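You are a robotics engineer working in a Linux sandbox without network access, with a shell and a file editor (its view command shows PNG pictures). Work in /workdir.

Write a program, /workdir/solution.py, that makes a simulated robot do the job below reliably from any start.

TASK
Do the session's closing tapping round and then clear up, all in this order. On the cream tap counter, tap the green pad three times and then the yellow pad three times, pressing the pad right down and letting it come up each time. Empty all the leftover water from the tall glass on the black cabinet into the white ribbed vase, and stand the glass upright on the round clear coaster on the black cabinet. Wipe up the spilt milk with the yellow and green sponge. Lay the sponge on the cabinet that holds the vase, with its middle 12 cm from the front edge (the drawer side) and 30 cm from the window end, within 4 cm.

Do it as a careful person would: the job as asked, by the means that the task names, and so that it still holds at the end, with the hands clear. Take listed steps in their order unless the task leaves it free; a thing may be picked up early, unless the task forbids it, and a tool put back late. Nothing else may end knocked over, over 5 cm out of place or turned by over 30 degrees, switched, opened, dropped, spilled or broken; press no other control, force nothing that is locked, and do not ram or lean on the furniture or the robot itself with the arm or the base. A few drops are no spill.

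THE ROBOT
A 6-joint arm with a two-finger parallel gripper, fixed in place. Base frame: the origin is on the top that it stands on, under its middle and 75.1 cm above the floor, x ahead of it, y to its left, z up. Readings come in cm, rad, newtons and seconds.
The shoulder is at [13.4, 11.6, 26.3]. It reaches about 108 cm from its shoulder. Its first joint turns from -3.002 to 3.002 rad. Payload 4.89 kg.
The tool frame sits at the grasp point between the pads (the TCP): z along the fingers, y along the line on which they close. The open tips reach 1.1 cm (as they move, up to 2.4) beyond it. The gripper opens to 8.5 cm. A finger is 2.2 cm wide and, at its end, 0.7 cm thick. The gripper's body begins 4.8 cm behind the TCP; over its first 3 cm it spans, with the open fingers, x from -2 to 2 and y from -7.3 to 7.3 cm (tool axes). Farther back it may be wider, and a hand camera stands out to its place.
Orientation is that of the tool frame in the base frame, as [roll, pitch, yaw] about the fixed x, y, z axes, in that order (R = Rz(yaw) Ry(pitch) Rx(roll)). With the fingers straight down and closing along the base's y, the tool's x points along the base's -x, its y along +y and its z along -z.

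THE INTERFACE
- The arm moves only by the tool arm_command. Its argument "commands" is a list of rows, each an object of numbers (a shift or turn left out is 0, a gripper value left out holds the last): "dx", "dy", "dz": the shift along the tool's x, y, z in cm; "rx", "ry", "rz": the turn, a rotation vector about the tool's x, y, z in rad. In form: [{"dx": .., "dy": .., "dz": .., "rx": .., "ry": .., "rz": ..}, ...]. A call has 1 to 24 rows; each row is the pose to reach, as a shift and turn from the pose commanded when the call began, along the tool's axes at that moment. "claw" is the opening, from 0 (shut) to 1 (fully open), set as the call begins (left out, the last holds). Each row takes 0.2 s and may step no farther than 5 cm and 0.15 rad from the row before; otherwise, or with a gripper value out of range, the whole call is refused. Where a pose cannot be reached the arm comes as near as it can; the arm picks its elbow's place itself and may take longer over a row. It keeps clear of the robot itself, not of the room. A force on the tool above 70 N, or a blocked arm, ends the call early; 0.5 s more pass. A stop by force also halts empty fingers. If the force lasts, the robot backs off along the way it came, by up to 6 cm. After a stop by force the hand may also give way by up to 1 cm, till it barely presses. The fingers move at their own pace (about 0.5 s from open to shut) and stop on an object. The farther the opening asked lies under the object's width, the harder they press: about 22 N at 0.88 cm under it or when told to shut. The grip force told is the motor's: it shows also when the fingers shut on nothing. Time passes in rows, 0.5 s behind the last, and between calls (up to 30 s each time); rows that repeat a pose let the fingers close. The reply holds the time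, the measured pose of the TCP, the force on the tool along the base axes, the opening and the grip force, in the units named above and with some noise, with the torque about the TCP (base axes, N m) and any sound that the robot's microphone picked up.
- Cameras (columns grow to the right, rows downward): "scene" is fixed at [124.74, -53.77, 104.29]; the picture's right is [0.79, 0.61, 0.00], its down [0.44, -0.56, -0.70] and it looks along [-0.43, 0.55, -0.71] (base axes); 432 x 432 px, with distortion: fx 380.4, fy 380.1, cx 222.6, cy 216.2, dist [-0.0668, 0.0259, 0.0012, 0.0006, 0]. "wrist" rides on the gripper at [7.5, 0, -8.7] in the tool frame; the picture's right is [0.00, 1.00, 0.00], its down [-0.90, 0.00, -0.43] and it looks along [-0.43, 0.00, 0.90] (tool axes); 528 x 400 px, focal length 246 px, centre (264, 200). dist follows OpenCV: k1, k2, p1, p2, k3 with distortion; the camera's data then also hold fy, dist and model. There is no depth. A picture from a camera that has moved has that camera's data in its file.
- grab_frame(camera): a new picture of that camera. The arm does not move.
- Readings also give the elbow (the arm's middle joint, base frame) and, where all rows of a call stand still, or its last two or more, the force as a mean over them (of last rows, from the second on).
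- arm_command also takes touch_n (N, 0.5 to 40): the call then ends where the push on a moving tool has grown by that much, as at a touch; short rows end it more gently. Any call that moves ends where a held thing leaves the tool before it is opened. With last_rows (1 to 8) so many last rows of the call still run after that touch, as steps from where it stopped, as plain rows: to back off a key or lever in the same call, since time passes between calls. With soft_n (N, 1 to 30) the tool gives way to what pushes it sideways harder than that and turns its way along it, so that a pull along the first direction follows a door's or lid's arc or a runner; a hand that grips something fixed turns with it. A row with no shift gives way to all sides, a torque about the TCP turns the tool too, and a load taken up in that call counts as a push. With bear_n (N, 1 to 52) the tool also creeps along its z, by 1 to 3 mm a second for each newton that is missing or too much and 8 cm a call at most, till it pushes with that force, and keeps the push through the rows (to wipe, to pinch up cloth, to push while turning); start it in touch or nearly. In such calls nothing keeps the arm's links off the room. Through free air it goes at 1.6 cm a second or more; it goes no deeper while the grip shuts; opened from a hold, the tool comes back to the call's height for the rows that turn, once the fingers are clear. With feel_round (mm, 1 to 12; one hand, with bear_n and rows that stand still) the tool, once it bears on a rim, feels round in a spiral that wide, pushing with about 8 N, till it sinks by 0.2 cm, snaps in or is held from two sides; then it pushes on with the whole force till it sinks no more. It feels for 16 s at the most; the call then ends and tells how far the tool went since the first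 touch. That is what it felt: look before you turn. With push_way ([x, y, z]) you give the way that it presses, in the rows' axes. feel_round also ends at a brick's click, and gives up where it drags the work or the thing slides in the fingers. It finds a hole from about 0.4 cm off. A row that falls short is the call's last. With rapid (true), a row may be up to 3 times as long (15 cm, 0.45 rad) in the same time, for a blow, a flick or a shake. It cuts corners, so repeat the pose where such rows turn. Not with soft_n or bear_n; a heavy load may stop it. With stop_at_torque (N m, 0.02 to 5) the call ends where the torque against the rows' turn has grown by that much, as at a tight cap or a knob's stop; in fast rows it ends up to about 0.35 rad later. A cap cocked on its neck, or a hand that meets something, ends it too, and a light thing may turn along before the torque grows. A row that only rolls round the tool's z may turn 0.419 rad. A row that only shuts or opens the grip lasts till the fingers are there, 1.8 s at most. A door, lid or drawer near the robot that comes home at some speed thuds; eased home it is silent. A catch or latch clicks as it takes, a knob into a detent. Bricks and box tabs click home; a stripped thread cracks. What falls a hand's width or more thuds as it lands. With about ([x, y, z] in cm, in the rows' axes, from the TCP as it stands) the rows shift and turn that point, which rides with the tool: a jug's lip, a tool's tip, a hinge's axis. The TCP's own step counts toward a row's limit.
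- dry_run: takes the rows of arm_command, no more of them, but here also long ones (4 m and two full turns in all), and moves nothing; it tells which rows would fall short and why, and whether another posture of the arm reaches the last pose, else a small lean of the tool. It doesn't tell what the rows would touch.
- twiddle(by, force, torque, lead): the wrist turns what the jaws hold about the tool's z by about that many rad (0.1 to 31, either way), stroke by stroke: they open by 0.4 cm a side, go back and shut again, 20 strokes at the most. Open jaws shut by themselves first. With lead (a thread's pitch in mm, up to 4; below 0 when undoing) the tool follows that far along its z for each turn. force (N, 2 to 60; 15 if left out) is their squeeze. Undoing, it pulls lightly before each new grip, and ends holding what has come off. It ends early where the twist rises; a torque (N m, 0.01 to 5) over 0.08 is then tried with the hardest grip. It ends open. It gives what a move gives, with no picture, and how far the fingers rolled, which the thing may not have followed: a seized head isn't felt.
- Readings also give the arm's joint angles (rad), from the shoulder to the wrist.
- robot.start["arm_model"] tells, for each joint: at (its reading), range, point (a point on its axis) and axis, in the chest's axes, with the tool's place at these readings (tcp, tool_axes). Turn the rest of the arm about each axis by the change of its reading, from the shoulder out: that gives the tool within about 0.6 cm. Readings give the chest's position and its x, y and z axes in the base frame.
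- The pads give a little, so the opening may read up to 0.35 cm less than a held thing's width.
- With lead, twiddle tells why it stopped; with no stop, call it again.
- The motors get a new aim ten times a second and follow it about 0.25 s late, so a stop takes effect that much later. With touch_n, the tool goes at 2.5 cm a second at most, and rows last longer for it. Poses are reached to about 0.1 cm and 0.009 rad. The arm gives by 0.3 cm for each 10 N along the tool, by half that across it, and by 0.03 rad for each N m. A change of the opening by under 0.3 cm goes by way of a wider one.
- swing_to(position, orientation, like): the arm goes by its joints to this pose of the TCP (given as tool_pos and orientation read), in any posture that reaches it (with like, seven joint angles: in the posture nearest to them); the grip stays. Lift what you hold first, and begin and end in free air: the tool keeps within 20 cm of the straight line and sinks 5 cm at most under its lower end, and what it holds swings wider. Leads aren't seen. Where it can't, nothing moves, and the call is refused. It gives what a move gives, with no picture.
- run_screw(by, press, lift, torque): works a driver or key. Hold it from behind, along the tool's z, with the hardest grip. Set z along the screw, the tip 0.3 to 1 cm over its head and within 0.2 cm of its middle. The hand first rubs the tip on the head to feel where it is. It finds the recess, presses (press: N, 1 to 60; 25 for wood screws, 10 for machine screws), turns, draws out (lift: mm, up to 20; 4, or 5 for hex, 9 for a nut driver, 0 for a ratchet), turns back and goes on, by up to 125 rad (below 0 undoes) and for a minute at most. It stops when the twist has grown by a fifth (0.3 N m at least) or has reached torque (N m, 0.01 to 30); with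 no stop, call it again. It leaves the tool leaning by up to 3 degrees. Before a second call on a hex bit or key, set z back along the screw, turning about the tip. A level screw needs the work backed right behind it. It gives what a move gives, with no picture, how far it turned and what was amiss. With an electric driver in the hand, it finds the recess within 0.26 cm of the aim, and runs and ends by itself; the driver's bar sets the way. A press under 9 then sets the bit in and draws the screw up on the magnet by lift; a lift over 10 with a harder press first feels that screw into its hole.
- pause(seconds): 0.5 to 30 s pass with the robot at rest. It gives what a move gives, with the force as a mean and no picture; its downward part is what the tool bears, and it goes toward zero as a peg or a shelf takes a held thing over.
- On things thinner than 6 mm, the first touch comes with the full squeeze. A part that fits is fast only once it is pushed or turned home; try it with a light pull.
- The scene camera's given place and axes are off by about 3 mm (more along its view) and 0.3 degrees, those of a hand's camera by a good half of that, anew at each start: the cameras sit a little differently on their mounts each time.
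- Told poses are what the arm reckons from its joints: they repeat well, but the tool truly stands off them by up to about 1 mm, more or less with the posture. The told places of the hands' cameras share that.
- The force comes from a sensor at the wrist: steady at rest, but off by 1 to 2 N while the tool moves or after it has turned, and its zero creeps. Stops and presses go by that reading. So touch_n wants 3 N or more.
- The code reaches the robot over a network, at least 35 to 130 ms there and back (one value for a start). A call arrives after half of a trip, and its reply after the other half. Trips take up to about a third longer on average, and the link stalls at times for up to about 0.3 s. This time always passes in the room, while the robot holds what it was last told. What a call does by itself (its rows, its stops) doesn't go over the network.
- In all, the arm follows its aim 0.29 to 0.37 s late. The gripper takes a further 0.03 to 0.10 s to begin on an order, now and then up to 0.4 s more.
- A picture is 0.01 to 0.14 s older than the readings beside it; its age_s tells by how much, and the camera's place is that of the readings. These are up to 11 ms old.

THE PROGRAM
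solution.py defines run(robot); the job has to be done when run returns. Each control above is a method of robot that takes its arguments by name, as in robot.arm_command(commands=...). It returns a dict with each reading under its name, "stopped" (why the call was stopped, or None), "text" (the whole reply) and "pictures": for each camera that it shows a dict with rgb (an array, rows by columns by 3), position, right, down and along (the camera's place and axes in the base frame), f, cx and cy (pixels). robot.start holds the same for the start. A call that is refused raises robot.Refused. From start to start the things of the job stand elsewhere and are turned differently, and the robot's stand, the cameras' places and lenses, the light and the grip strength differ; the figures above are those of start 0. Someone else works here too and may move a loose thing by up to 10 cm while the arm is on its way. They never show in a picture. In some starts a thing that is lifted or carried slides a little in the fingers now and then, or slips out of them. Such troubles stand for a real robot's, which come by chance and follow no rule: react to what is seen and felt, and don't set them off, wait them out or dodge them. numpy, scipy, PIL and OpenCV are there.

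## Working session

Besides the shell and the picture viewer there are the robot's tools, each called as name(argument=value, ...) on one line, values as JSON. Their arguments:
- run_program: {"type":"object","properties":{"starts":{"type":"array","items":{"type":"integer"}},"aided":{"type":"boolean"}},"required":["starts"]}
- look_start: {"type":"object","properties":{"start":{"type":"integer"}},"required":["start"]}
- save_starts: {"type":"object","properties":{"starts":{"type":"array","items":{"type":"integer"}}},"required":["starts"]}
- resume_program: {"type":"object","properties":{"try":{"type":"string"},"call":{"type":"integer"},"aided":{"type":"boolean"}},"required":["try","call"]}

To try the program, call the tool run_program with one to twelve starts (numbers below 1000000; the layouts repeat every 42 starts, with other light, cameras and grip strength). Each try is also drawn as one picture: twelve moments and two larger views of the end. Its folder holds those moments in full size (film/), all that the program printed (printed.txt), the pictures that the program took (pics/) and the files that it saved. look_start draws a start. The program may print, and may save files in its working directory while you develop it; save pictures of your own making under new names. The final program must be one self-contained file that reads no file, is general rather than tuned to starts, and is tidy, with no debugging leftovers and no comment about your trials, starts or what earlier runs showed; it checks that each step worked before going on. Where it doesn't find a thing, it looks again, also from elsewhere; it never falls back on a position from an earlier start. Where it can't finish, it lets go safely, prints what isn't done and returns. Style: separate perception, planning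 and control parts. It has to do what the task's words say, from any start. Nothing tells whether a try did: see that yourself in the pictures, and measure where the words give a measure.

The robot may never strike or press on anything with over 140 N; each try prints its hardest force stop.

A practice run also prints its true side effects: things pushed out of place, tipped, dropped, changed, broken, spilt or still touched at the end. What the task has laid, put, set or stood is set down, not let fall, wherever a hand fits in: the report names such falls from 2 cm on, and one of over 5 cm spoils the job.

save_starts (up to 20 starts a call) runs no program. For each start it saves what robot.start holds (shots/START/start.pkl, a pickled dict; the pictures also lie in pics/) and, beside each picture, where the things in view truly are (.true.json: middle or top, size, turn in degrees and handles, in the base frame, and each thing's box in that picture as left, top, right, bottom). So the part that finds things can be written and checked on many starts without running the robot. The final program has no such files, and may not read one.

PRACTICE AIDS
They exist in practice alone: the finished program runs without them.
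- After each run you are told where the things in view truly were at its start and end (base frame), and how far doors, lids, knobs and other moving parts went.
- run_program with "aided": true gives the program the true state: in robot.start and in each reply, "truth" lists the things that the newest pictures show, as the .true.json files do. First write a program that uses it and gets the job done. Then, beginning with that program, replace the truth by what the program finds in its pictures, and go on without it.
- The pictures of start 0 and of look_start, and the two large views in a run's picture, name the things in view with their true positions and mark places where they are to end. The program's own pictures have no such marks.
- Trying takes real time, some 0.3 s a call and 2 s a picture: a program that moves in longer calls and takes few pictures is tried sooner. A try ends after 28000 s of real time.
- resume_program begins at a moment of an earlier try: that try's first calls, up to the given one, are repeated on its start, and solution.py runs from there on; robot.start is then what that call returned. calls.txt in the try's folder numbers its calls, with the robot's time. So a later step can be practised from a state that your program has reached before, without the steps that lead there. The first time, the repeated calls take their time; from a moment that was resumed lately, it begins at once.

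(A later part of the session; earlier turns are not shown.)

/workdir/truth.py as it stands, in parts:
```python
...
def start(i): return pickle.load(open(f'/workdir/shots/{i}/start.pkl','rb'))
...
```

run_program(starts=[127490,956978,936140,652653,320938,836573,29614,444004,344101,262297,393480,122587])

```text
start 127490: the program ran to its end; ended at 262 s after 153 calls; force stops 0; side effects: none; picture: runs/057_start127490/film.png
truly, at the start (base frame, cm): green tapping pad middle [43.1, -4.0, 4.2], slid to -0.0 (shut 0.0, open 0.6); yellow tapping pad middle [50.1, -4.0, 4.2], slid to -0.0 (shut 0.0, open 0.6); tall glass middle [55.7, 31.8, 7.9], turned 129.0 degrees; ribbed vase middle [104.0, 17.2, 13.6], turned -3.0 degrees; glass coaster middle [71.2, 16.3, 0.5], turned -177.0 degrees; sponge middle [105.2, -4.0, 1.6]; right cabinet top top [82.9, 13.0, 0.0], turned 0.0 degrees
truly, at the end (base frame, cm): green tapping pad middle [43.1, -4.0, 4.2], slid to -0.0 (shut 0.0, open 0.6); tall glass middle [71.2, 16.6, 8.4], turned 93.0 degrees; ribbed vase middle [104.0, 17.2, 13.6], turned -3.0 degrees; glass coaster middle [71.2, 16.3, 0.5], turned -177.0 degrees; sponge middle [99.1, -0.4, 1.6]; right cabinet top top [82.9, 13.0, 0.0], turned 0.0 degrees
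truly, parts that move: green tapping pad slides from 0 (shut) to 6 (open) mm: -0 at the start, -0 to 6 on the way, -0 at the end; yellow tapping pad slides from 0 (shut) to 6 (open) mm: -0 at the start, -0 to 6 on the way, -0 at the end; zero button slides from 0 (shut) to 6 (open) mm: -0 at the start, -0 to -0 on the way, -0 at the end; red tapping pad slides from 0 (shut) to 6 (open) mm: -0 at the start, -0 to -0 on the way, -0 at the end; counter pointer turns from 0 (shut) to 243 (open) degrees: 0 at the start, 0 to 72.9 on the way, 72.9 at the end; right cabinet upper drawer slides from 0 (shut) to 400 (open) mm: 0 at the start, 0 to 0 on the way, 0 at the end
The job is done.

start 956978: the program ran to its end; ended at 250 s after 142 calls; force stops 0; side effects: none; picture: runs/057_start956978/film.png
truly, at the start (base frame, cm): green tapping pad middle [42.5, -9.0, 4.2], slid to -0.0 (shut 0.0, open 0.6); yellow tapping pad middle [49.5, -9.0, 4.2], slid to -0.0 (shut 0.0, open 0.6); tall glass middle [63.4, 24.1, 7.9], turned 140.0 degrees; ribbed vase middle [100.9, 12.1, 13.6], turned -6.0 degrees; glass coaster middle [51.0, 28.8, 0.5], turned 56.0 degrees; sponge middle [103.5, -7.0, 1.6]; right cabinet top top [82.9, 8.0, 0.0], turned 0.0 degrees
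truly, at the end (base frame, cm): green tapping pad middle [42.5, -9.0, 4.2], slid to -0.0 (shut 0.0, open 0.6); yellow tapping pad middle [49.5, -9.0, 4.2], slid to -0.0 (shut 0.0, open 0.6); tall glass middle [50.9, 29.0, 8.4], turned 130.0 degrees; ribbed vase middle [100.9, 12.1, 13.6], turned -6.0 degrees; sponge middle [99.2, -5.1, 1.6]; right cabinet top top [82.9, 8.0, 0.0], turned 0.0 degrees; red tapping pad middle [56.5, -9.0, 4.2], slid to -0.0 (shut 0.0, open 0.6); zero button middle [54.8, -2.2, 4.2], slid to -0.0 (shut 0.0, open 0.6)
truly, parts that move: green tapping pad slides from 0 (shut) to 6 (open) mm: -0 at the start, -0 to 6 on the way, -0 at the end; yellow tapping pad slides from 0 (shut) to 6 (open) mm: -0 at the start, -0 to 6 on the way, -0 at the end; zero button slides from 0 (shut) to 6 (open) mm: -0 at the start, -0 to -0 on the way, -0 at the end; red tapping pad slides from 0 (shut) to 6 (open) mm: -0 at the start, -0 to -0 on the way, -0 at the end; counter pointer turns from 0 (shut) to 243 (open) degrees: 0 at the start, 0 to 72.9 on the way, 72.9 at the end; right cabinet upper drawer slides from 0 (shut) to 400 (open) mm: 0 at the start, 0 to 0 on the way, 0 at the end
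The job is done.

start 936140: the program ran to its end; ended at 252 s after 141 calls; force stops 0; side effects: none; picture: runs/057_start936140/film.png
truly, at the start (base frame, cm): green tapping pad middle [45.8, -4.0, 4.3], slid to -0.0 (shut 0.0, open 0.6); yellow tapping pad middle [52.8, -4.0, 4.3], slid to -0.0 (shut 0.0, open 0.6); tall glass middle [83.9, 20.6, 7.9], turned -56.0 degrees; ribbed vase middle [104.2, 17.9, 13.6], turned 0.0 degrees; glass coaster middle [51.1, 29.5, 0.5], turned 25.0 degrees; sponge middle [101.0, 0.9, 1.6]; right cabinet top top [82.9, 13.0, 0.0], turned 0.0 degrees
truly, at the end (base frame, cm): green tapping pad middle [45.8, -4.0, 4.3], slid to -0.0 (shut 0.0, open 0.6); yellow tapping pad middle [52.8, -4.0, 4.3], slid to -0.0 (shut 0.0, open 0.6); tall glass middle [50.7, 29.2, 8.4], turned -1.0 degrees; ribbed vase middle [104.2, 17.9, 13.6], turned 0.0 degrees; sponge middle [98.6, -0.5, 1.6]; right cabinet top top [82.9, 13.0, 0.0], turned 0.0 degrees; red tapping pad middle [59.8, -4.0, 4.3], slid to -0.0 (shut 0.0, open 0.6); zero button middle [58.1, 2.8, 4.2], slid to -0.0 (shut 0.0, open 0.6)
truly, parts that move: green tapping pad slides from 0 (shut) to 6 (open) mm: -0 at the start, -0 to 6 on the way, -0 at the end; yellow tapping pad slides from 0 (shut) to 6 (open) mm: -0 at the start, -0 to 6 on the way, -0 at the end; zero button slides from 0 (shut) to 6 (open) mm: -0 at the start, -0 to -0 on the way, -0 at the end; red tapping pad slides from 0 (shut) to 6 (open) mm: -0 at the start, -0 to -0 on the way, -0 at the end; counter pointer turns from 0 (shut) to 243 (open) degrees: 0 at the start, 0 to 72.9 on the way, 72.9 at the end; right cabinet upper drawer slides from 0 (shut) to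 400 (open) mm: 0 at the start, 0 to 0 on the way, 0 at the end
The job is done.

start 652653: the program ran to its end; ended at 284 s after 158 calls; force stops 0; side effects: none; picture: runs/057_start652653/film.png
truly, at the start (base frame, cm): green tapping pad middle [41.9, -4.0, 4.1], slid to -0.0 (shut 0.0, open 0.6); yellow tapping pad middle [48.9, -4.0, 4.2], slid to -0.0 (shut 0.0, open 0.6); tall glass middle [82.9, 27.9, 7.9], turned 33.0 degrees; ribbed vase middle [100.4, 17.9, 13.6], turned 0.0 degrees; glass coaster middle [58.6, 22.9, 0.5], turned -118.0 degrees; sponge middle [98.7, -0.8, 1.6]; right cabinet top top [82.9, 13.0, 0.0], turned 0.0 degrees
truly, at the end (base frame, cm): yellow tapping pad middle [48.9, -4.0, 4.2], slid to -0.0 (shut 0.0, open 0.6); tall glass middle [58.7, 22.6, 8.4], turned 103.0 degrees; ribbed vase middle [100.4, 17.9, 13.6], turned 0.0 degrees; sponge middle [98.5, -0.6, 1.6]; right cabinet top top [82.9, 13.0, 0.0], turned 0.0 degrees; red tapping pad middle [55.9, -4.0, 4.2], slid to -0.0 (shut 0.0, open 0.6)
truly, parts that move: green tapping pad slides from 0 (shut) to 6 (open) mm: -0 at the start, -0 to 6 on the way, -0 at the end; yellow tapping pad slides from 0 (shut) to 6 (open) mm: -0 at the start, -0 to 6 on the way, -0 at the end; zero button slides from 0 (shut) to 6 (open) mm: -0 at the start, -0 to -0 on the way, -0 at the end; red tapping pad slides from 0 (shut) to 6 (open) mm: -0 at the start, -0 to -0 on the way, -0 at the end; counter pointer turns from 0 (shut) to 243 (open) degrees: 0 at the start, 0 to 72.9 on the way, 72.9 at the end; right cabinet upper drawer slides from 0 (shut) to 400 (open) mm: 0 at the start, 0 to 0 on the way, 0 at the end
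The job is done.

start 320938: the program ran to its end; ended at 240 s after 137 calls; force stops 0; side effects: none; picture: runs/057_start320938/film.png
truly, at the start (base frame, cm): green tapping pad middle [44.0, -4.0, 4.3], slid to -0.0 (shut 0.0, open 0.6); yellow tapping pad middle [51.0, -4.0, 4.3], slid to -0.0 (shut 0.0, open 0.6); tall glass middle [83.1, 22.3, 7.9], turned -178.0 degrees; ribbed vase middle [102.5, 17.9, 13.6], turned 0.0 degrees; glass coaster middle [62.9, 23.0, 0.5], turned -31.0 degrees; sponge middle [108.2, -0.2, 1.6]; right cabinet top top [82.9, 13.0, 0.0], turned 0.0 degrees
truly, at the end (base frame, cm): green tapping pad middle [44.0, -4.0, 4.3], slid to -0.0 (shut 0.0, open 0.6); tall glass middle [62.8, 23.1, 8.4], turned -127.0 degrees; ribbed vase middle [102.5, 17.9, 13.6], turned 0.0 degrees; glass coaster middle [62.9, 23.0, 0.5], turned -31.0 degrees; sponge middle [98.3, -0.2, 1.6]; right cabinet top top [82.9, 13.0, 0.0], turned 0.0 degrees
truly, parts that move: green tapping pad slides from 0 (shut) to 6 (open) mm: -0 at the start, -0 to 6 on the way, -0 at the end; yellow tapping pad slides from 0 (shut) to 6 (open) mm: -0 at the start, -0 to 6 on the way, -0 at the end; zero button slides from 0 (shut) to 6 (open) mm: -0 at the start, -0 to -0 on the way, -0 at the end; red tapping pad slides from 0 (shut) to 6 (open) mm: -0 at the start, -0 to -0 on the way, -0 at the end; counter pointer turns from 0 (shut) to 243 (open) degrees: 0 at the start, 0 to 72.9 on the way, 72.9 at the end; right cabinet upper drawer slides from 0 (shut) to 400 (open) mm: 0 at the start, 0 to 0 on the way, 0 at the end
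The job is done.

start 836573: the program ran to its end; ended at 270 s after 158 calls; force stops 0; side effects: none; picture: runs/057_start836573/film.png
truly, at the start (base frame, cm): green tapping pad middle [49.8, -4.0, 4.3], slid to -0.0 (shut 0.0, open 0.6); yellow tapping pad middle [56.8, -4.0, 4.3], slid to -0.0 (shut 0.0, open 0.6); tall glass middle [79.5, 10.4, 7.9], turned -47.0 degrees; ribbed vase middle [108.3, 17.9, 13.6], turned 0.0 degrees; glass coaster middle [74.1, 26.6, 0.5], turned 62.0 degrees; sponge middle [104.3, -1.1, 1.6]; right cabinet top top [87.9, 13.0, 0.0], turned 0.0 degrees
truly, at the end (base frame, cm): green tapping pad middle [49.8, -4.0, 4.3], slid to -0.0 (shut 0.0, open 0.6); tall glass middle [73.9, 26.8, 8.4], turned -39.0 degrees; ribbed vase middle [108.3, 17.9, 13.6], turned 0.0 degrees; glass coaster middle [74.1, 26.6, 0.5], turned 62.0 degrees; sponge middle [103.5, -0.4, 1.6]; right cabinet top top [87.9, 13.0, 0.0], turned 0.0 degrees; tap counter middle [56.8, 0.0, 1.8], turned 0.0 degrees
truly, parts that move: green tapping pad slides from 0 (shut) to 6 (open) mm: -0 at the start, -0 to 6 on the way, -0 at the end; yellow tapping pad slides from 0 (shut) to 6 (open) mm: -0 at the start, -0 to 6 on the way, -0 at the end; zero button slides from 0 (shut) to 6 (open) mm: -0 at the start, -0 to -0 on the way, -0 at the end; red tapping pad slides from 0 (shut) to 6 (open) mm: -0 at the start, -0 to -0 on the way, -0 at the end; counter pointer turns from 0 (shut) to 243 (open) degrees: 0 at the start, 0 to 72.9 on the way, 72.9 at the end; right cabinet upper drawer slides from 0 (shut) to 400 (open) mm: 0 at the start, 0 to 0 on the way, 0 at the end
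The job is done.

start 29614: the program ran to its end; ended at 244 s after 136 calls; force stops 0; side effects: none; picture: runs/057_start29614/film.png
truly, at the start (base frame, cm): green tapping pad middle [43.6, -4.0, 4.3], slid to -0.0 (shut 0.0, open 0.6); yellow tapping pad middle [50.6, -4.0, 4.3], slid to -0.0 (shut 0.0, open 0.6); tall glass middle [69.5, 8.8, 7.9], turned -110.0 degrees; ribbed vase middle [102.1, 17.9, 13.6], turned 0.0 degrees; glass coaster middle [50.1, 21.0, 0.5], turned 83.0 degrees; sponge middle [103.1, -1.4, 1.6]; right cabinet top top [82.9, 13.0, 0.0], turned 0.0 degrees
truly, at the end (base frame, cm): green tapping pad middle [43.6, -4.0, 4.3], slid to -0.0 (shut 0.0, open 0.6); yellow tapping pad middle [50.6, -4.0, 4.3], slid to -0.0 (shut 0.0, open 0.6); tall glass middle [49.9, 20.9, 8.4], turned -89.0 degrees; ribbed vase middle [102.1, 17.9, 13.6], turned 0.0 degrees; sponge middle [98.6, -0.4, 1.6]; right cabinet top top [82.9, 13.0, 0.0], turned 0.0 degrees; red tapping pad middle [57.6, -4.0, 4.3], slid to -0.0 (shut 0.0, open 0.6); zero button middle [55.9, 2.8, 4.2], slid to -0.0 (shut 0.0, open 0.6)
truly, parts that move: green tapping pad slides from 0 (shut) to 6 (open) mm: -0 at the start, -0 to 6 on the way, -0 at the end; yellow tapping pad slides from 0 (shut) to 6 (open) mm: -0 at the start, -0 to 6 on the way, -0 at the end; red tapping pad slides from 0 (shut) to 6 (open) mm: -0 at the start, -0 to -0 on the way, -0 at the end; zero button slides from 0 (shut) to 6 (open) mm: -0 at the start, -0 to -0 on the way, -0 at the end; counter pointer turns from 0 (shut) to 243 (open) degrees: 0 at the start, 0 to 72.9 on the way, 72.9 at the end; right cabinet upper drawer slides from 0 (shut) to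 400 (open) mm: 0 at the start, 0 to 0 on the way, 0 at the end
The job is done.

start 444004: the program ran to its end; ended at 276 s after 156 calls; force stops 0; side effects: none; picture: runs/057_start444004/film.png
truly, at the start (base frame, cm): green tapping pad middle [40.8, -9.0, 3.9], slid to -0.0 (shut 0.0, open 0.6); yellow tapping pad middle [47.8, -9.0, 4.1], slid to -0.0 (shut 0.0, open 0.6); tall glass middle [65.6, 13.0, 7.9], turned 111.0 degrees; ribbed vase middle [99.4, 12.9, 13.6], turned 0.0 degrees; glass coaster middle [70.9, 25.3, 0.5], turned 56.0 degrees; sponge middle [99.8, -6.6, 1.6]; right cabinet top top [82.9, 8.0, 0.0], turned 0.0 degrees
truly, at the end (base frame, cm): green tapping pad middle [40.8, -9.0, 3.9], slid to -0.0 (shut 0.0, open 0.6); yellow tapping pad middle [47.8, -9.0, 4.1], slid to -0.0 (shut 0.0, open 0.6); tall glass middle [70.7, 25.2, 8.4], turned 90.0 degrees; ribbed vase middle [99.4, 12.9, 13.6], turned 0.0 degrees; glass coaster middle [70.9, 25.3, 0.5], turned 56.0 degrees; sponge middle [98.2, -5.6, 1.6]; right cabinet top top [82.9, 8.0, 0.0], turned 0.0 degrees
truly, parts that move: green tapping pad slides from 0 (shut) to 6 (open) mm: -0 at the start, -0 to 6 on the way, -0 at the end; yellow tapping pad slides from 0 (shut) to 6 (open) mm: -0 at the start, -0 to 6 on the way, -0 at the end; zero button slides from 0 (shut) to 6 (open) mm: -0 at the start, -0 to -0 on the way, -0 at the end; red tapping pad slides from 0 (shut) to 6 (open) mm: -0 at the start, -0 to -0 on the way, -0 at the end; counter pointer turns from 0 (shut) to 243 (open) degrees: 0.1 at the start, 0.1 to 72.9 on the way, 72.9 at the end; right cabinet upper drawer slides from 0 (shut) to 400 (open) mm: 0 at the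 start, 0 to 0 on the way, 0 at the end
The job is done.

start 344101: the program ran to its end; ended at 250 s after 142 calls; force stops 0; side effects: none; picture: runs/057_start344101/film.png
truly, at the start (base frame, cm): green tapping pad middle [35.1, -14.0, 4.3], slid to -0.0 (shut 0.0, open 0.6); yellow tapping pad middle [42.1, -14.0, 4.3], slid to -0.0 (shut 0.0, open 0.6); tall glass middle [75.5, 19.5, 7.9], turned 56.0 degrees; ribbed vase middle [94.9, 8.8, 13.6], turned -88.0 degrees; glass coaster middle [69.9, 4.2, 0.5], turned 94.0 degrees; sponge middle [94.7, -12.5, 1.6]; right cabinet top top [72.9, 3.0, 0.0], turned 0.0 degrees
truly, at the end (base frame, cm): yellow tapping pad middle [42.1, -14.0, 4.3], slid to -0.0 (shut 0.0, open 0.6); tall glass middle [69.6, 4.7, 8.4], turned 79.0 degrees; ribbed vase middle [94.9, 8.8, 13.6], turned -88.0 degrees; glass coaster middle [69.9, 4.2, 0.5], turned 94.0 degrees; sponge middle [87.9, -10.3, 1.6]; right cabinet top top [72.9, 3.0, 0.0], turned 0.0 degrees; red tapping pad middle [49.1, -14.0, 4.3], slid to -0.0 (shut 0.0, open 0.6)
truly, parts that move: green tapping pad slides from 0 (shut) to 6 (open) mm: -0 at the start, -0 to 6 on the way, -0 at the end; yellow tapping pad slides from 0 (shut) to 6 (open) mm: -0 at the start, -0 to 6 on the way, -0 at the end; red tapping pad slides from 0 (shut) to 6 (open) mm: -0 at the start, -0 to -0 on the way, -0 at the end; zero button slides from 0 (shut) to 6 (open) mm: -0 at the start, -0 to -0 on the way, -0 at the end; counter pointer turns from 0 (shut) to 243 (open) degrees: 0 at the start, 0 to 72.9 on the way, 72.9 at the end; right cabinet upper drawer slides from 0 (shut) to 400 (open) mm: 0 at the start, 0 to 0 on the way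, 0 at the end
The job is done.

start 262297: the program ran to its end; ended at 264 s after 140 calls; force stops 0; side effects: none; picture: runs/057_start262297/film.png
truly, at the start (base frame, cm): green tapping pad middle [45.6, -4.0, 4.3], slid to -0.0 (shut 0.0, open 0.6); yellow tapping pad middle [52.6, -4.0, 4.3], slid to -0.0 (shut 0.0, open 0.6); tall glass middle [61.6, 29.2, 7.9], turned -65.0 degrees; ribbed vase middle [104.1, 17.9, 13.6], turned 0.0 degrees; glass coaster middle [45.4, 25.0, 0.5], turned 68.0 degrees; sponge middle [103.8, 0.7, 1.6]; right cabinet top top [82.9, 13.0, 0.0], turned 0.0 degrees
truly, at the end (base frame, cm): yellow tapping pad middle [52.6, -4.0, 4.3], slid to -0.0 (shut 0.0, open 0.6); tall glass middle [44.8, 25.2, 8.4], turned -60.0 degrees; ribbed vase middle [104.1, 17.9, 13.6], turned 0.0 degrees; sponge middle [98.9, -0.3, 1.6]; right cabinet top top [82.9, 13.0, 0.0], turned 0.0 degrees; red tapping pad middle [59.6, -4.0, 4.3], slid to -0.0 (shut 0.0, open 0.6); zero button middle [57.9, 2.8, 4.2], slid to -0.0 (shut 0.0, open 0.6)
truly, parts that move: green tapping pad slides from 0 (shut) to 6 (open) mm: -0 at the start, -0 to 6 on the way, -0 at the end; yellow tapping pad slides from 0 (shut) to 6 (open) mm: -0 at the start, -0 to 6 on the way, -0 at the end; red tapping pad slides from 0 (shut) to 6 (open) mm: -0 at the start, -0 to -0 on the way, -0 at the end; zero button slides from 0 (shut) to 6 (open) mm: -0 at the start, -0 to -0 on the way, -0 at the end; counter pointer turns from 0 (shut) to 243 (open) degrees: 0 at the start, 0 to 72.9 on the way, 72.9 at the end; right cabinet upper drawer slides from 0 (shut) to 400 (open) mm: 0 at the start, 0 to 0 on the way, 0 at the end
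The job is done.

start 393480: the program ran to its end; ended at 242 s after 135 calls; force stops 0; side effects: none; picture: runs/057_start393480/film.png
truly, at the start (base frame, cm): green tapping pad middle [35.8, -4.0, 3.9], slid to -0.0 (shut 0.0, open 0.6); yellow tapping pad middle [42.8, -4.0, 4.1], slid to -0.0 (shut 0.0, open 0.6); tall glass middle [62.0, 26.7, 7.9], turned 103.0 degrees; ribbed vase middle [94.4, 17.9, 13.6], turned 0.0 degrees; glass coaster middle [48.1, 26.5, 0.5], turned -23.0 degrees; sponge middle [95.5, -2.1, 1.6]; right cabinet top top [77.9, 13.0, 0.0], turned 0.0 degrees
truly, at the end (base frame, cm): green tapping pad middle [35.8, -4.0, 3.9], slid to -0.0 (shut 0.0, open 0.6); tall glass middle [47.6, 26.8, 8.4], turned 119.0 degrees; ribbed vase middle [94.4, 17.9, 13.6], turned 0.0 degrees; sponge middle [93.1, -0.4, 1.6]; right cabinet top top [77.9, 13.0, 0.0], turned 0.0 degrees
truly, parts that move: green tapping pad slides from 0 (shut) to 6 (open) mm: -0 at the start, -0 to 6 on the way, -0 at the end; yellow tapping pad slides from 0 (shut) to 6 (open) mm: -0 at the start, -0 to 6 on the way, -0 at the end; zero button slides from 0 (shut) to 6 (open) mm: -0 at the start, -0 to -0 on the way, -0 at the end; red tapping pad slides from 0 (shut) to 6 (open) mm: -0 at the start, -0 to -0 on the way, -0 at the end; counter pointer turns from 0 (shut) to 243 (open) degrees: 0.1 at the start, 0.1 to 72.9 on the way, 72.9 at the end; right cabinet upper drawer slides from 0 (shut) to 400 (open) mm: 0 at the start, 0 to 0 on the way, 0 at the end
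The job is done.

start 122587: the program ran to its end; ended at 242 s after 137 calls; force stops 0; side effects: none; picture: runs/057_start122587/film.png
truly, at the start (base frame, cm): green tapping pad middle [41.1, -9.0, 4.3], slid to -0.0 (shut 0.0, open 0.6); yellow tapping pad middle [48.1, -9.0, 4.3], slid to -0.0 (shut 0.0, open 0.6); tall glass middle [73.4, 22.9, 7.9], turned 20.0 degrees; ribbed vase middle [99.6, 12.9, 13.6], turned 0.0 degrees; glass coaster middle [41.4, 26.3, 0.5], turned -22.0 degrees; sponge middle [100.0, -8.6, 1.6]; right cabinet top top [77.9, 8.0, 0.0], turned 0.0 degrees
truly, at the end (base frame, cm): tall glass middle [41.3, 26.3, 8.4], turned 62.0 degrees; ribbed vase middle [99.6, 12.9, 13.6], turned 0.0 degrees; sponge middle [93.6, -5.5, 1.6]; right cabinet top top [77.9, 8.0, 0.0], turned 0.0 degrees; red tapping pad middle [55.1, -9.0, 4.3], slid to -0.0 (shut 0.0, open 0.6)
truly, parts that move: green tapping pad slides from 0 (shut) to 6 (open) mm: -0 at the start, -0 to 6 on the way, -0 at the end; yellow tapping pad slides from 0 (shut) to 6 (open) mm: -0 at the start, -0 to 6 on the way, -0 at the end; red tapping pad slides from 0 (shut) to 6 (open) mm: -0 at the start, -0 to -0 on the way, -0 at the end; zero button slides from 0 (shut) to 6 (open) mm: -0 at the start, -0 to -0 on the way, -0 at the end; counter pointer turns from 0 (shut) to 243 (open) degrees: 0 at the start, 0 to 72.9 on the way, 72.9 at the end; right cabinet upper drawer slides from 0 (shut) to 400 (open) mm: 0 at the start, 0 to 0 on the way, 0 at the end
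The job is done.
```

```bash
cd /workdir && ./py exp/endshow.py '057*' && cat runs/057_start*/printed.txt | sort | uniq -c
```

```text
     12 The job is done.
```

View /workdir/tmp/a.png

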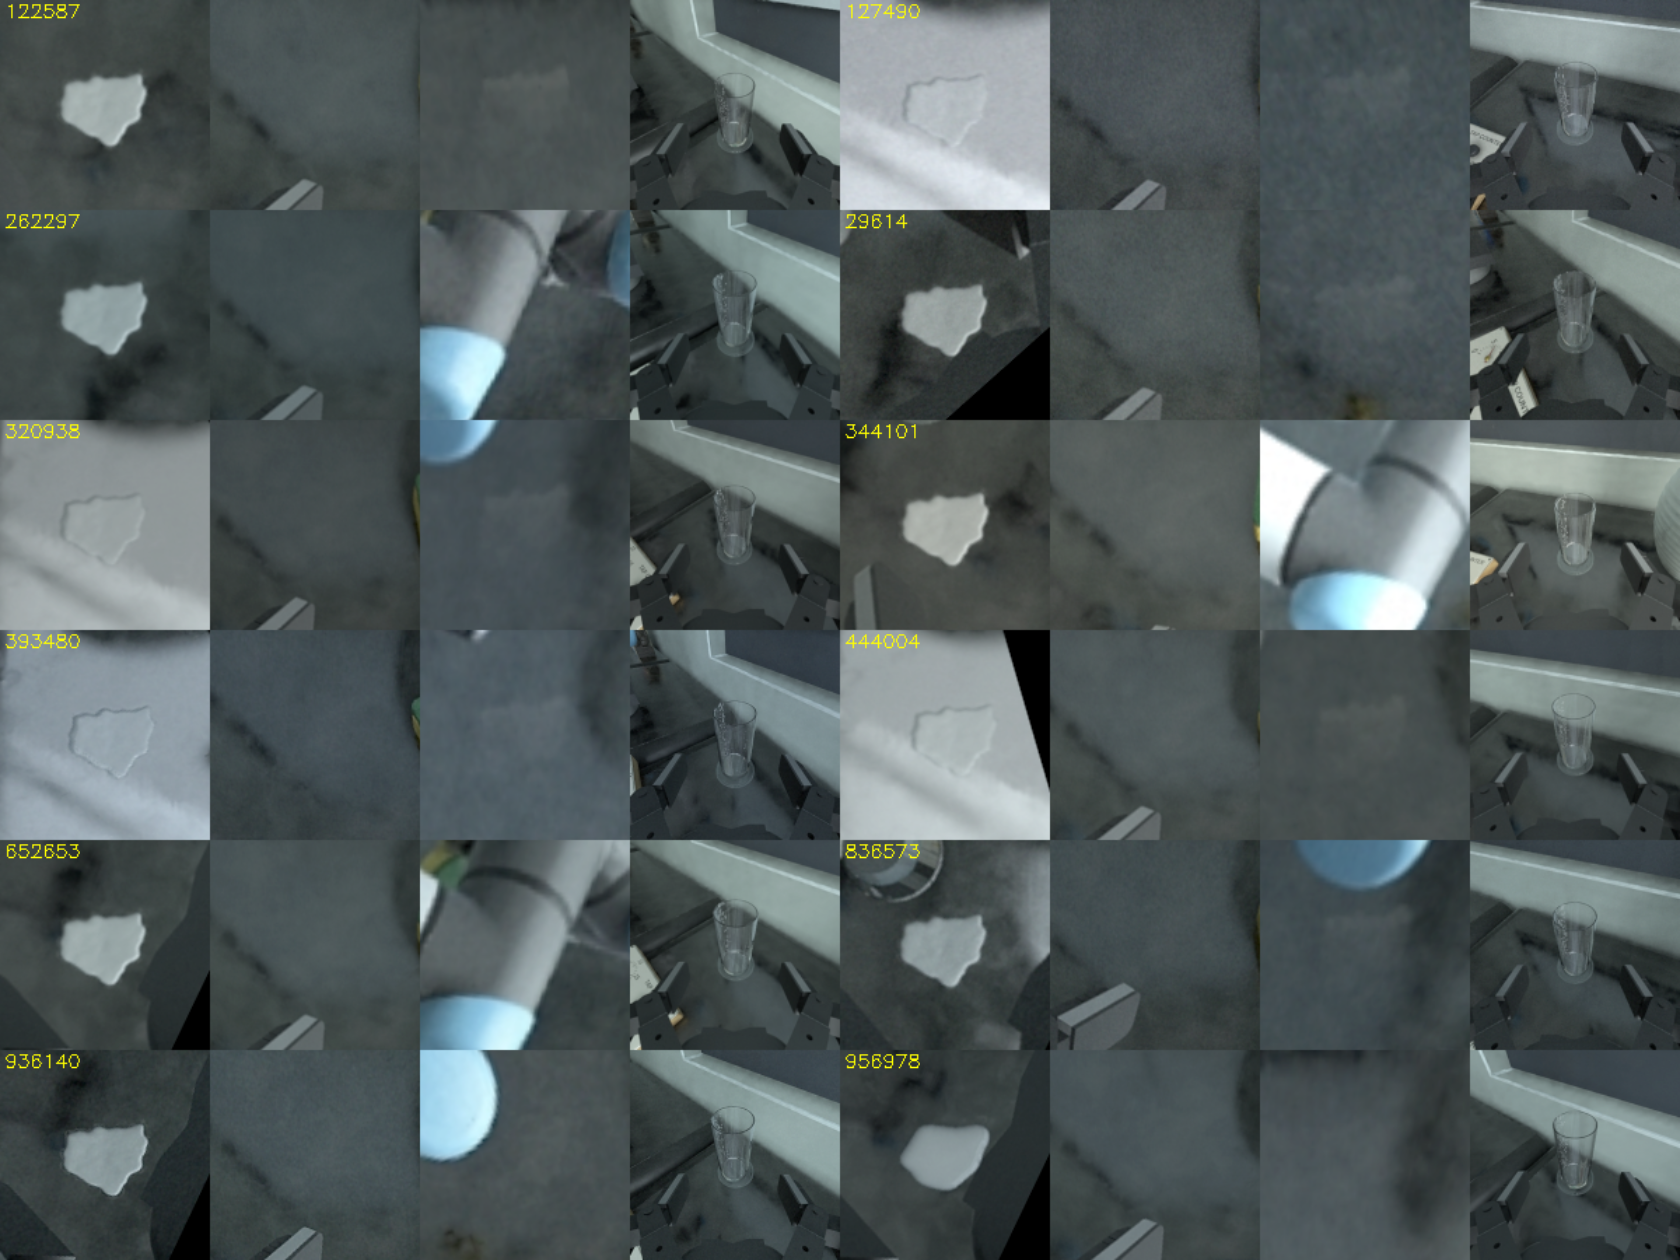

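View /workdir/runs/056_start444688/film.png

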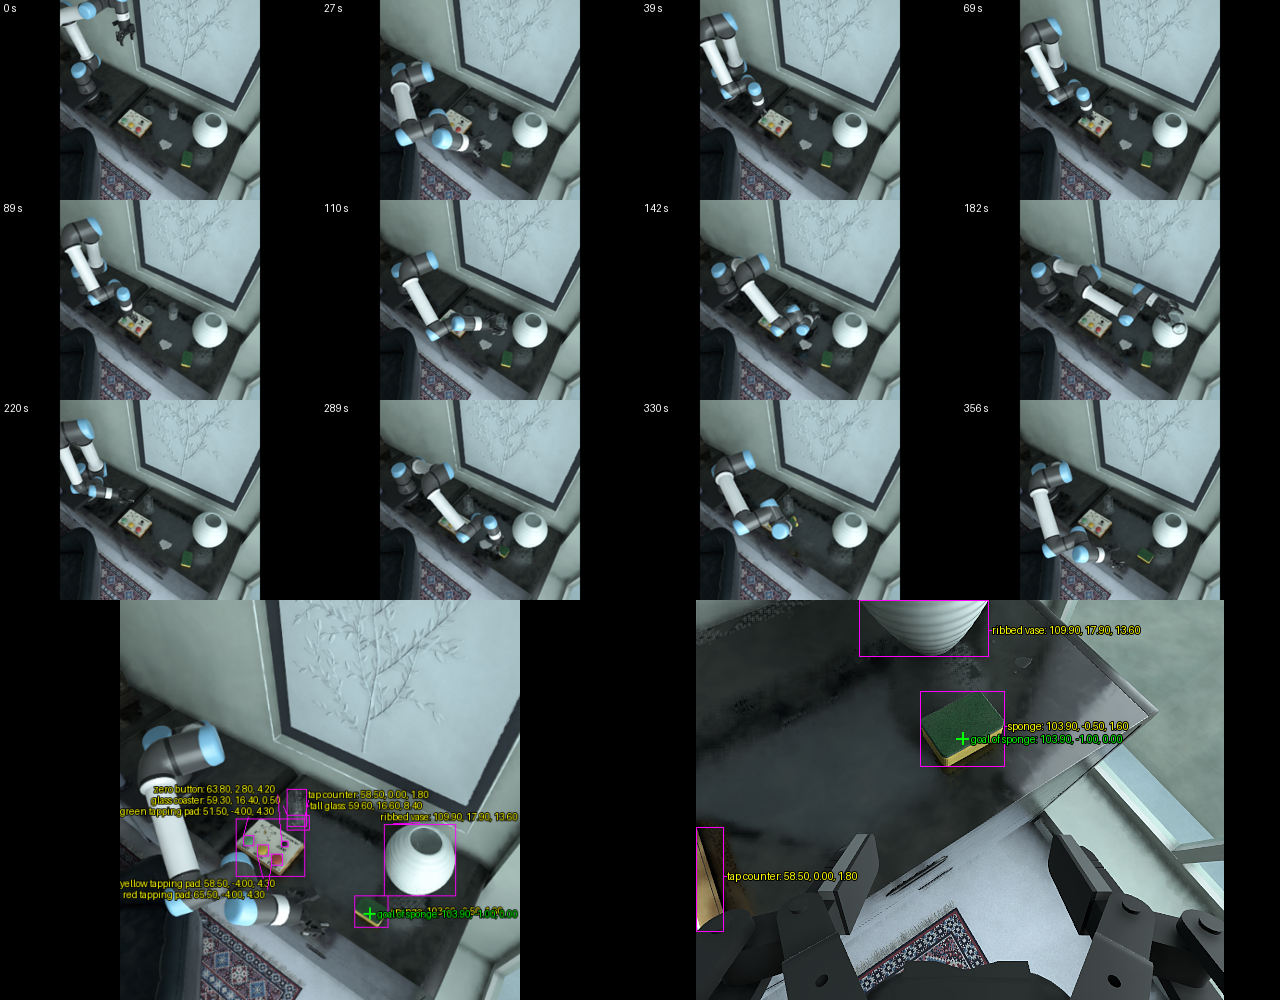

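```bash
cd /workdir && ls runs/057_start122587/ runs/057_start122587/film && cat > exp/endwrist.py <<'EOF'
import glob,sys,re,cv2,numpy as np
from PIL import Image
ims=[]
for r in sorted(glob.glob('/workdir/runs/'+sys.argv[1])):
    n=re.findall(r'start(\d+)',r)[0]
    a=np.array(Image.open(r+'/film.png').convert('RGB'))[600:1000,696:1224]
    a=(255*(a/255)**0.75).astype(np.uint8).copy();cv2.putText(a,n,(3,390),0,0.7,(255,0,0),2);ims.append(a)
while len(ims)%3: ims.append(0*ims[0])
Image.fromarray(np.vstack([np.hstack(ims[i:i+3]) for i in range(0,len(ims),3)])).save(sys.argv[2])
EOF
./py exp/endwrist.py '057*' tmp/b.png && ./py exp/endwrist.py '056*' tmp/c.png
```

```text
runs/057_start122587/:
calls.txt
film
film.png
pics
printed.txt
solution.py

runs/057_start122587/film:
00_0s.png
01_10s.png
02_25s.png
03_39s.png
04_59s.png
05_78s.png
06_94s.png
07_119s.png
08_145s.png
09_167s.png
10_200s.png
11_242s.png
```

View /workdir/tmp/b.png

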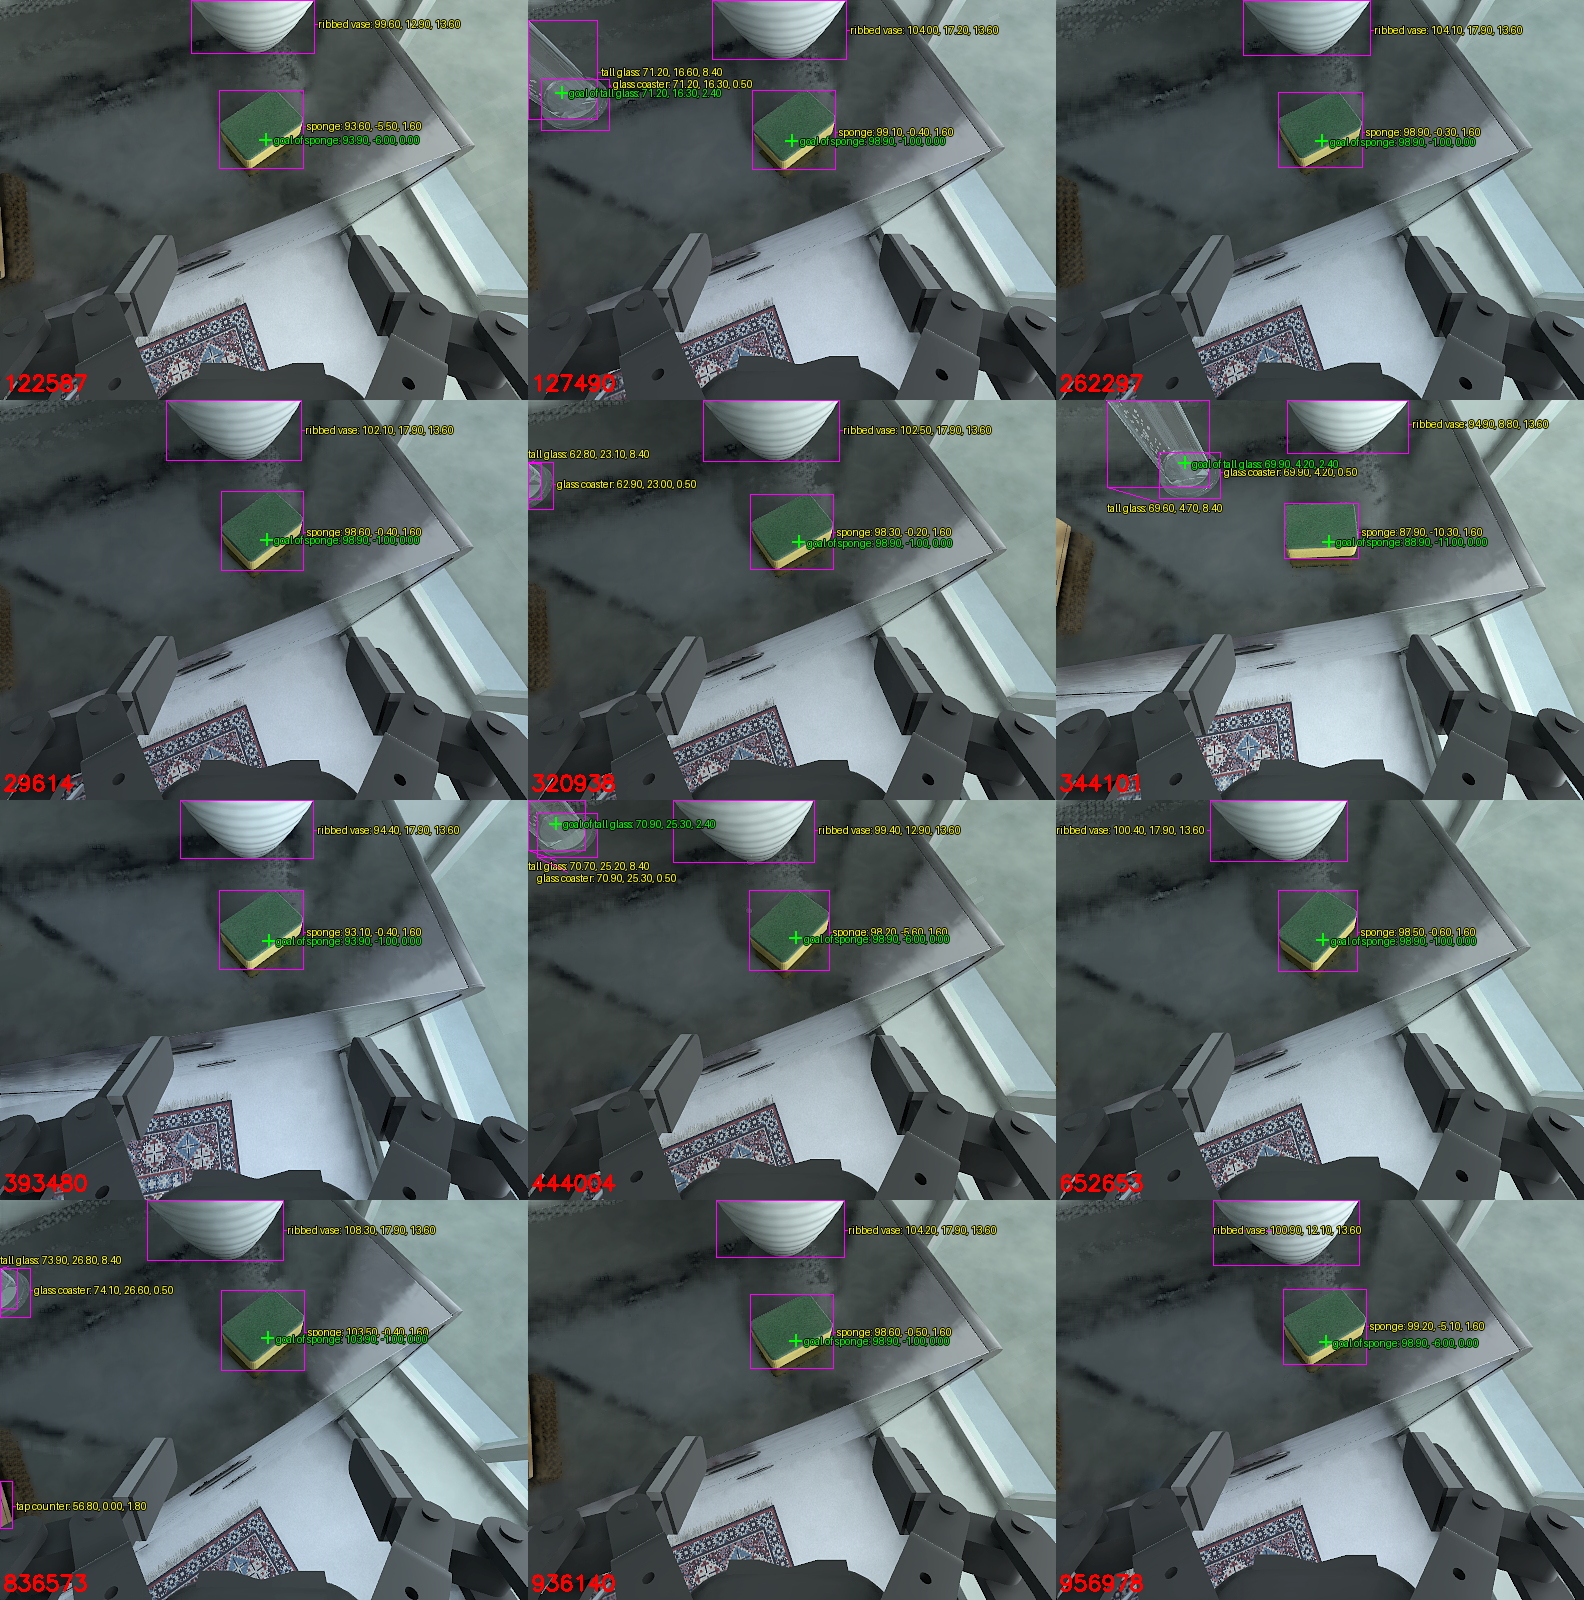

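View /workdir/tmp/c.png

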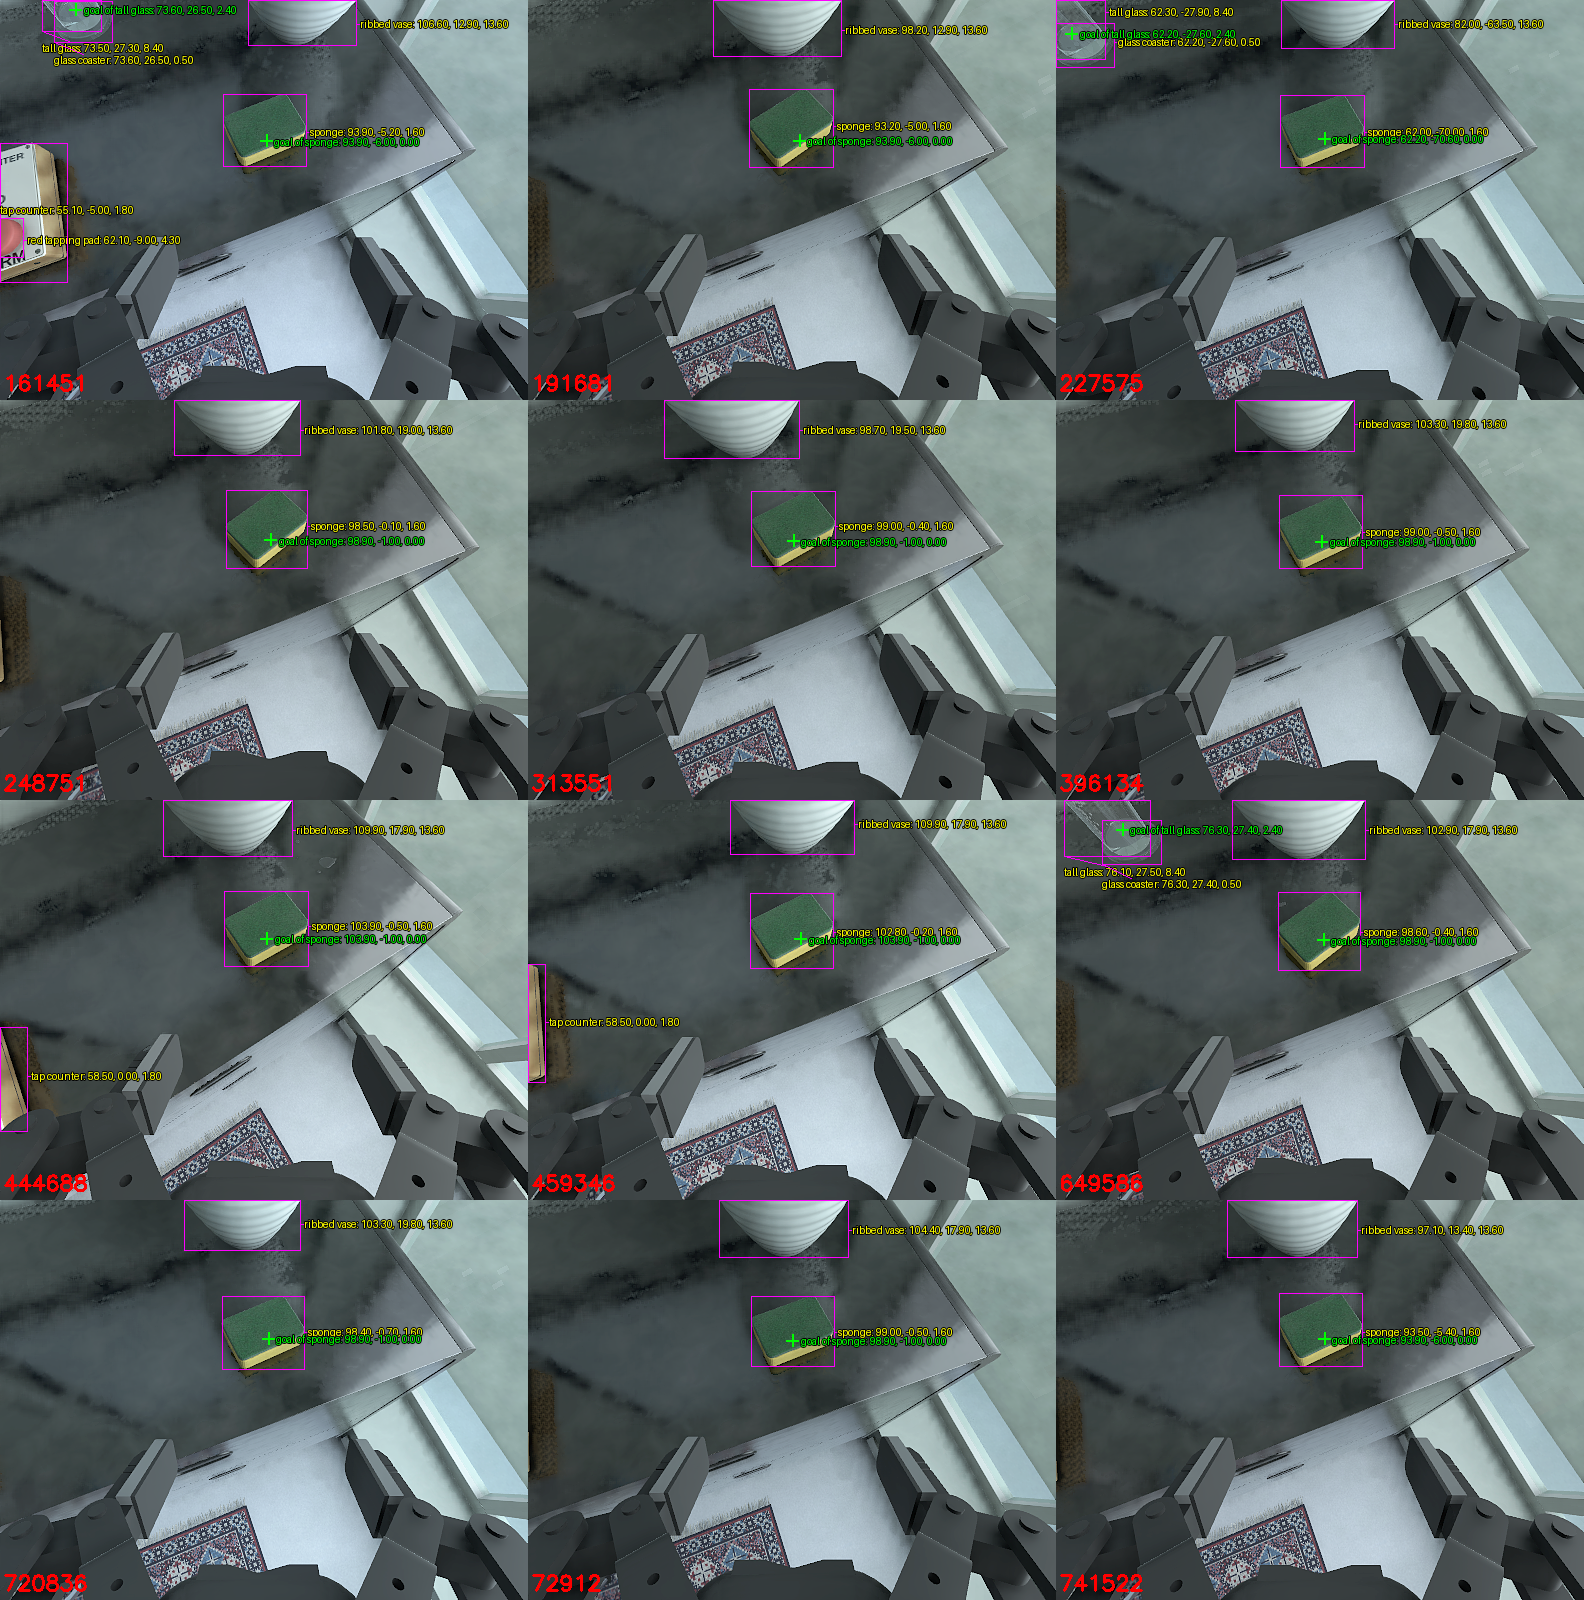

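```bash
cd /workdir && cut -c1-150 runs/056_start444688/calls.txt | sed -n '55,175p'
```

```text
55 77.7 s grab_frame
56 77.8 s grab_frame
57 79.2 s arm_command
58 79.2 s grab_frame
59 80.8 s arm_command
60 83.8 s arm_command
61 85.1 s arm_command
62 86.8 s arm_command
63 86.8 s grab_frame
64 89.1 s arm_command
65 89.2 s grab_frame
66 95.5 s arm_command
67 95.6 s grab_frame
68 98.3 s arm_command
69 98.3 s grab_frame
70 100.8 s arm_command
71 102.7 s arm_command
72 102.8 s grab_frame
73 104.3 s arm_command
74 104.3 s grab_frame
75 104.5 s grab_frame
76 108.4 s arm_command
77 110.3 s arm_command
78 110.3 s grab_frame
79 110.5 s grab_frame
80 112.5 s arm_command
81 112.5 s grab_frame
82 117.5 s arm_command
83 117.6 s grab_frame
84 122.3 s arm_command
85 122.4 s grab_frame
86 124.2 s arm_command
87 126.4 s arm_command
88 130.1 s arm_command
89 134.2 s arm_command
90 134.2 s grab_frame
91 136.4 s arm_command
92 141.9 s arm_command
93 143.0 s arm_command
94 144.9 s arm_command
95 148.8 s arm_command
96 150.5 s arm_command
97 150.5 s grab_frame
98 153.3 s arm_command
99 153.3 s grab_frame
100 156.1 s arm_command
101 156.1 s grab_frame
102 158.6 s arm_command
103 160.5 s arm_command
104 160.5 s grab_frame
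105 162.1 s arm_command
106 162.1 s grab_frame
107 162.2 s grab_frame
108 167.1 s arm_command
109 167.1 s grab_frame
110 172.0 s arm_command
111 172.1 s grab_frame
112 173.4 s arm_command
113 175.4 s pause
114 178.7 s arm_command
115 182.3 s pause
116 182.3 s grab_frame
117 186.5 s arm_command
118 188.5 s pause
119 191.8 s arm_command
120 191.8 s grab_frame
121 195.9 s arm_command
122 199.2 s arm_command
123 199.3 s grab_frame
124 201.8 s arm_command
125 201.8 s grab_frame
126 205.2 s arm_command
127 205.3 s grab_frame
128 207.2 s arm_command
129 212.3 s arm_command
130 214.2 s arm_command
131 218.1 s arm_command
132 218.2 s grab_frame
133 219.9 s arm_command
134 219.9 s grab_frame
135 225.0 s arm_command
136 228.9 s arm_command
137 232.8 s arm_command
138 232.8 s grab_frame
139 234.2 s arm_command
140 237.5 s arm_command
141 238.6 s arm_command
142 239.8 s arm_command
143 240.9 s arm_command
144 242.0 s arm_command
145 243.1 s arm_command
146 244.8 s arm_command
147 247.8 s arm_command
148 252.7 s arm_command
149 257.6 s arm_command
150 259.6 s arm_command
151 261.3 s arm_command
152 263.4 s pause
153 266.8 s arm_command
154 269.0 s arm_command
155 270.9 s arm_command
156 270.9 s grab_frame
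157 272.6 s arm_command
158 272.7 s grab_frame
159 274.3 s arm_command
160 274.3 s grab_frame
161 274.4 s grab_frame
162 278.4 s arm_command
163 282.4 s arm_command
164 282.5 s grab_frame
165 283.9 s arm_command
166 287.1 s arm_command
167 288.2 s arm_command
168 289.3 s arm_command
169 290.6 s arm_command
170 291.6 s arm_command
171 292.7 s arm_command
172 294.4 s arm_command
173 294.4 s grab_frame
174 297.3 s arm_command
175 298.8 s arm_command
```

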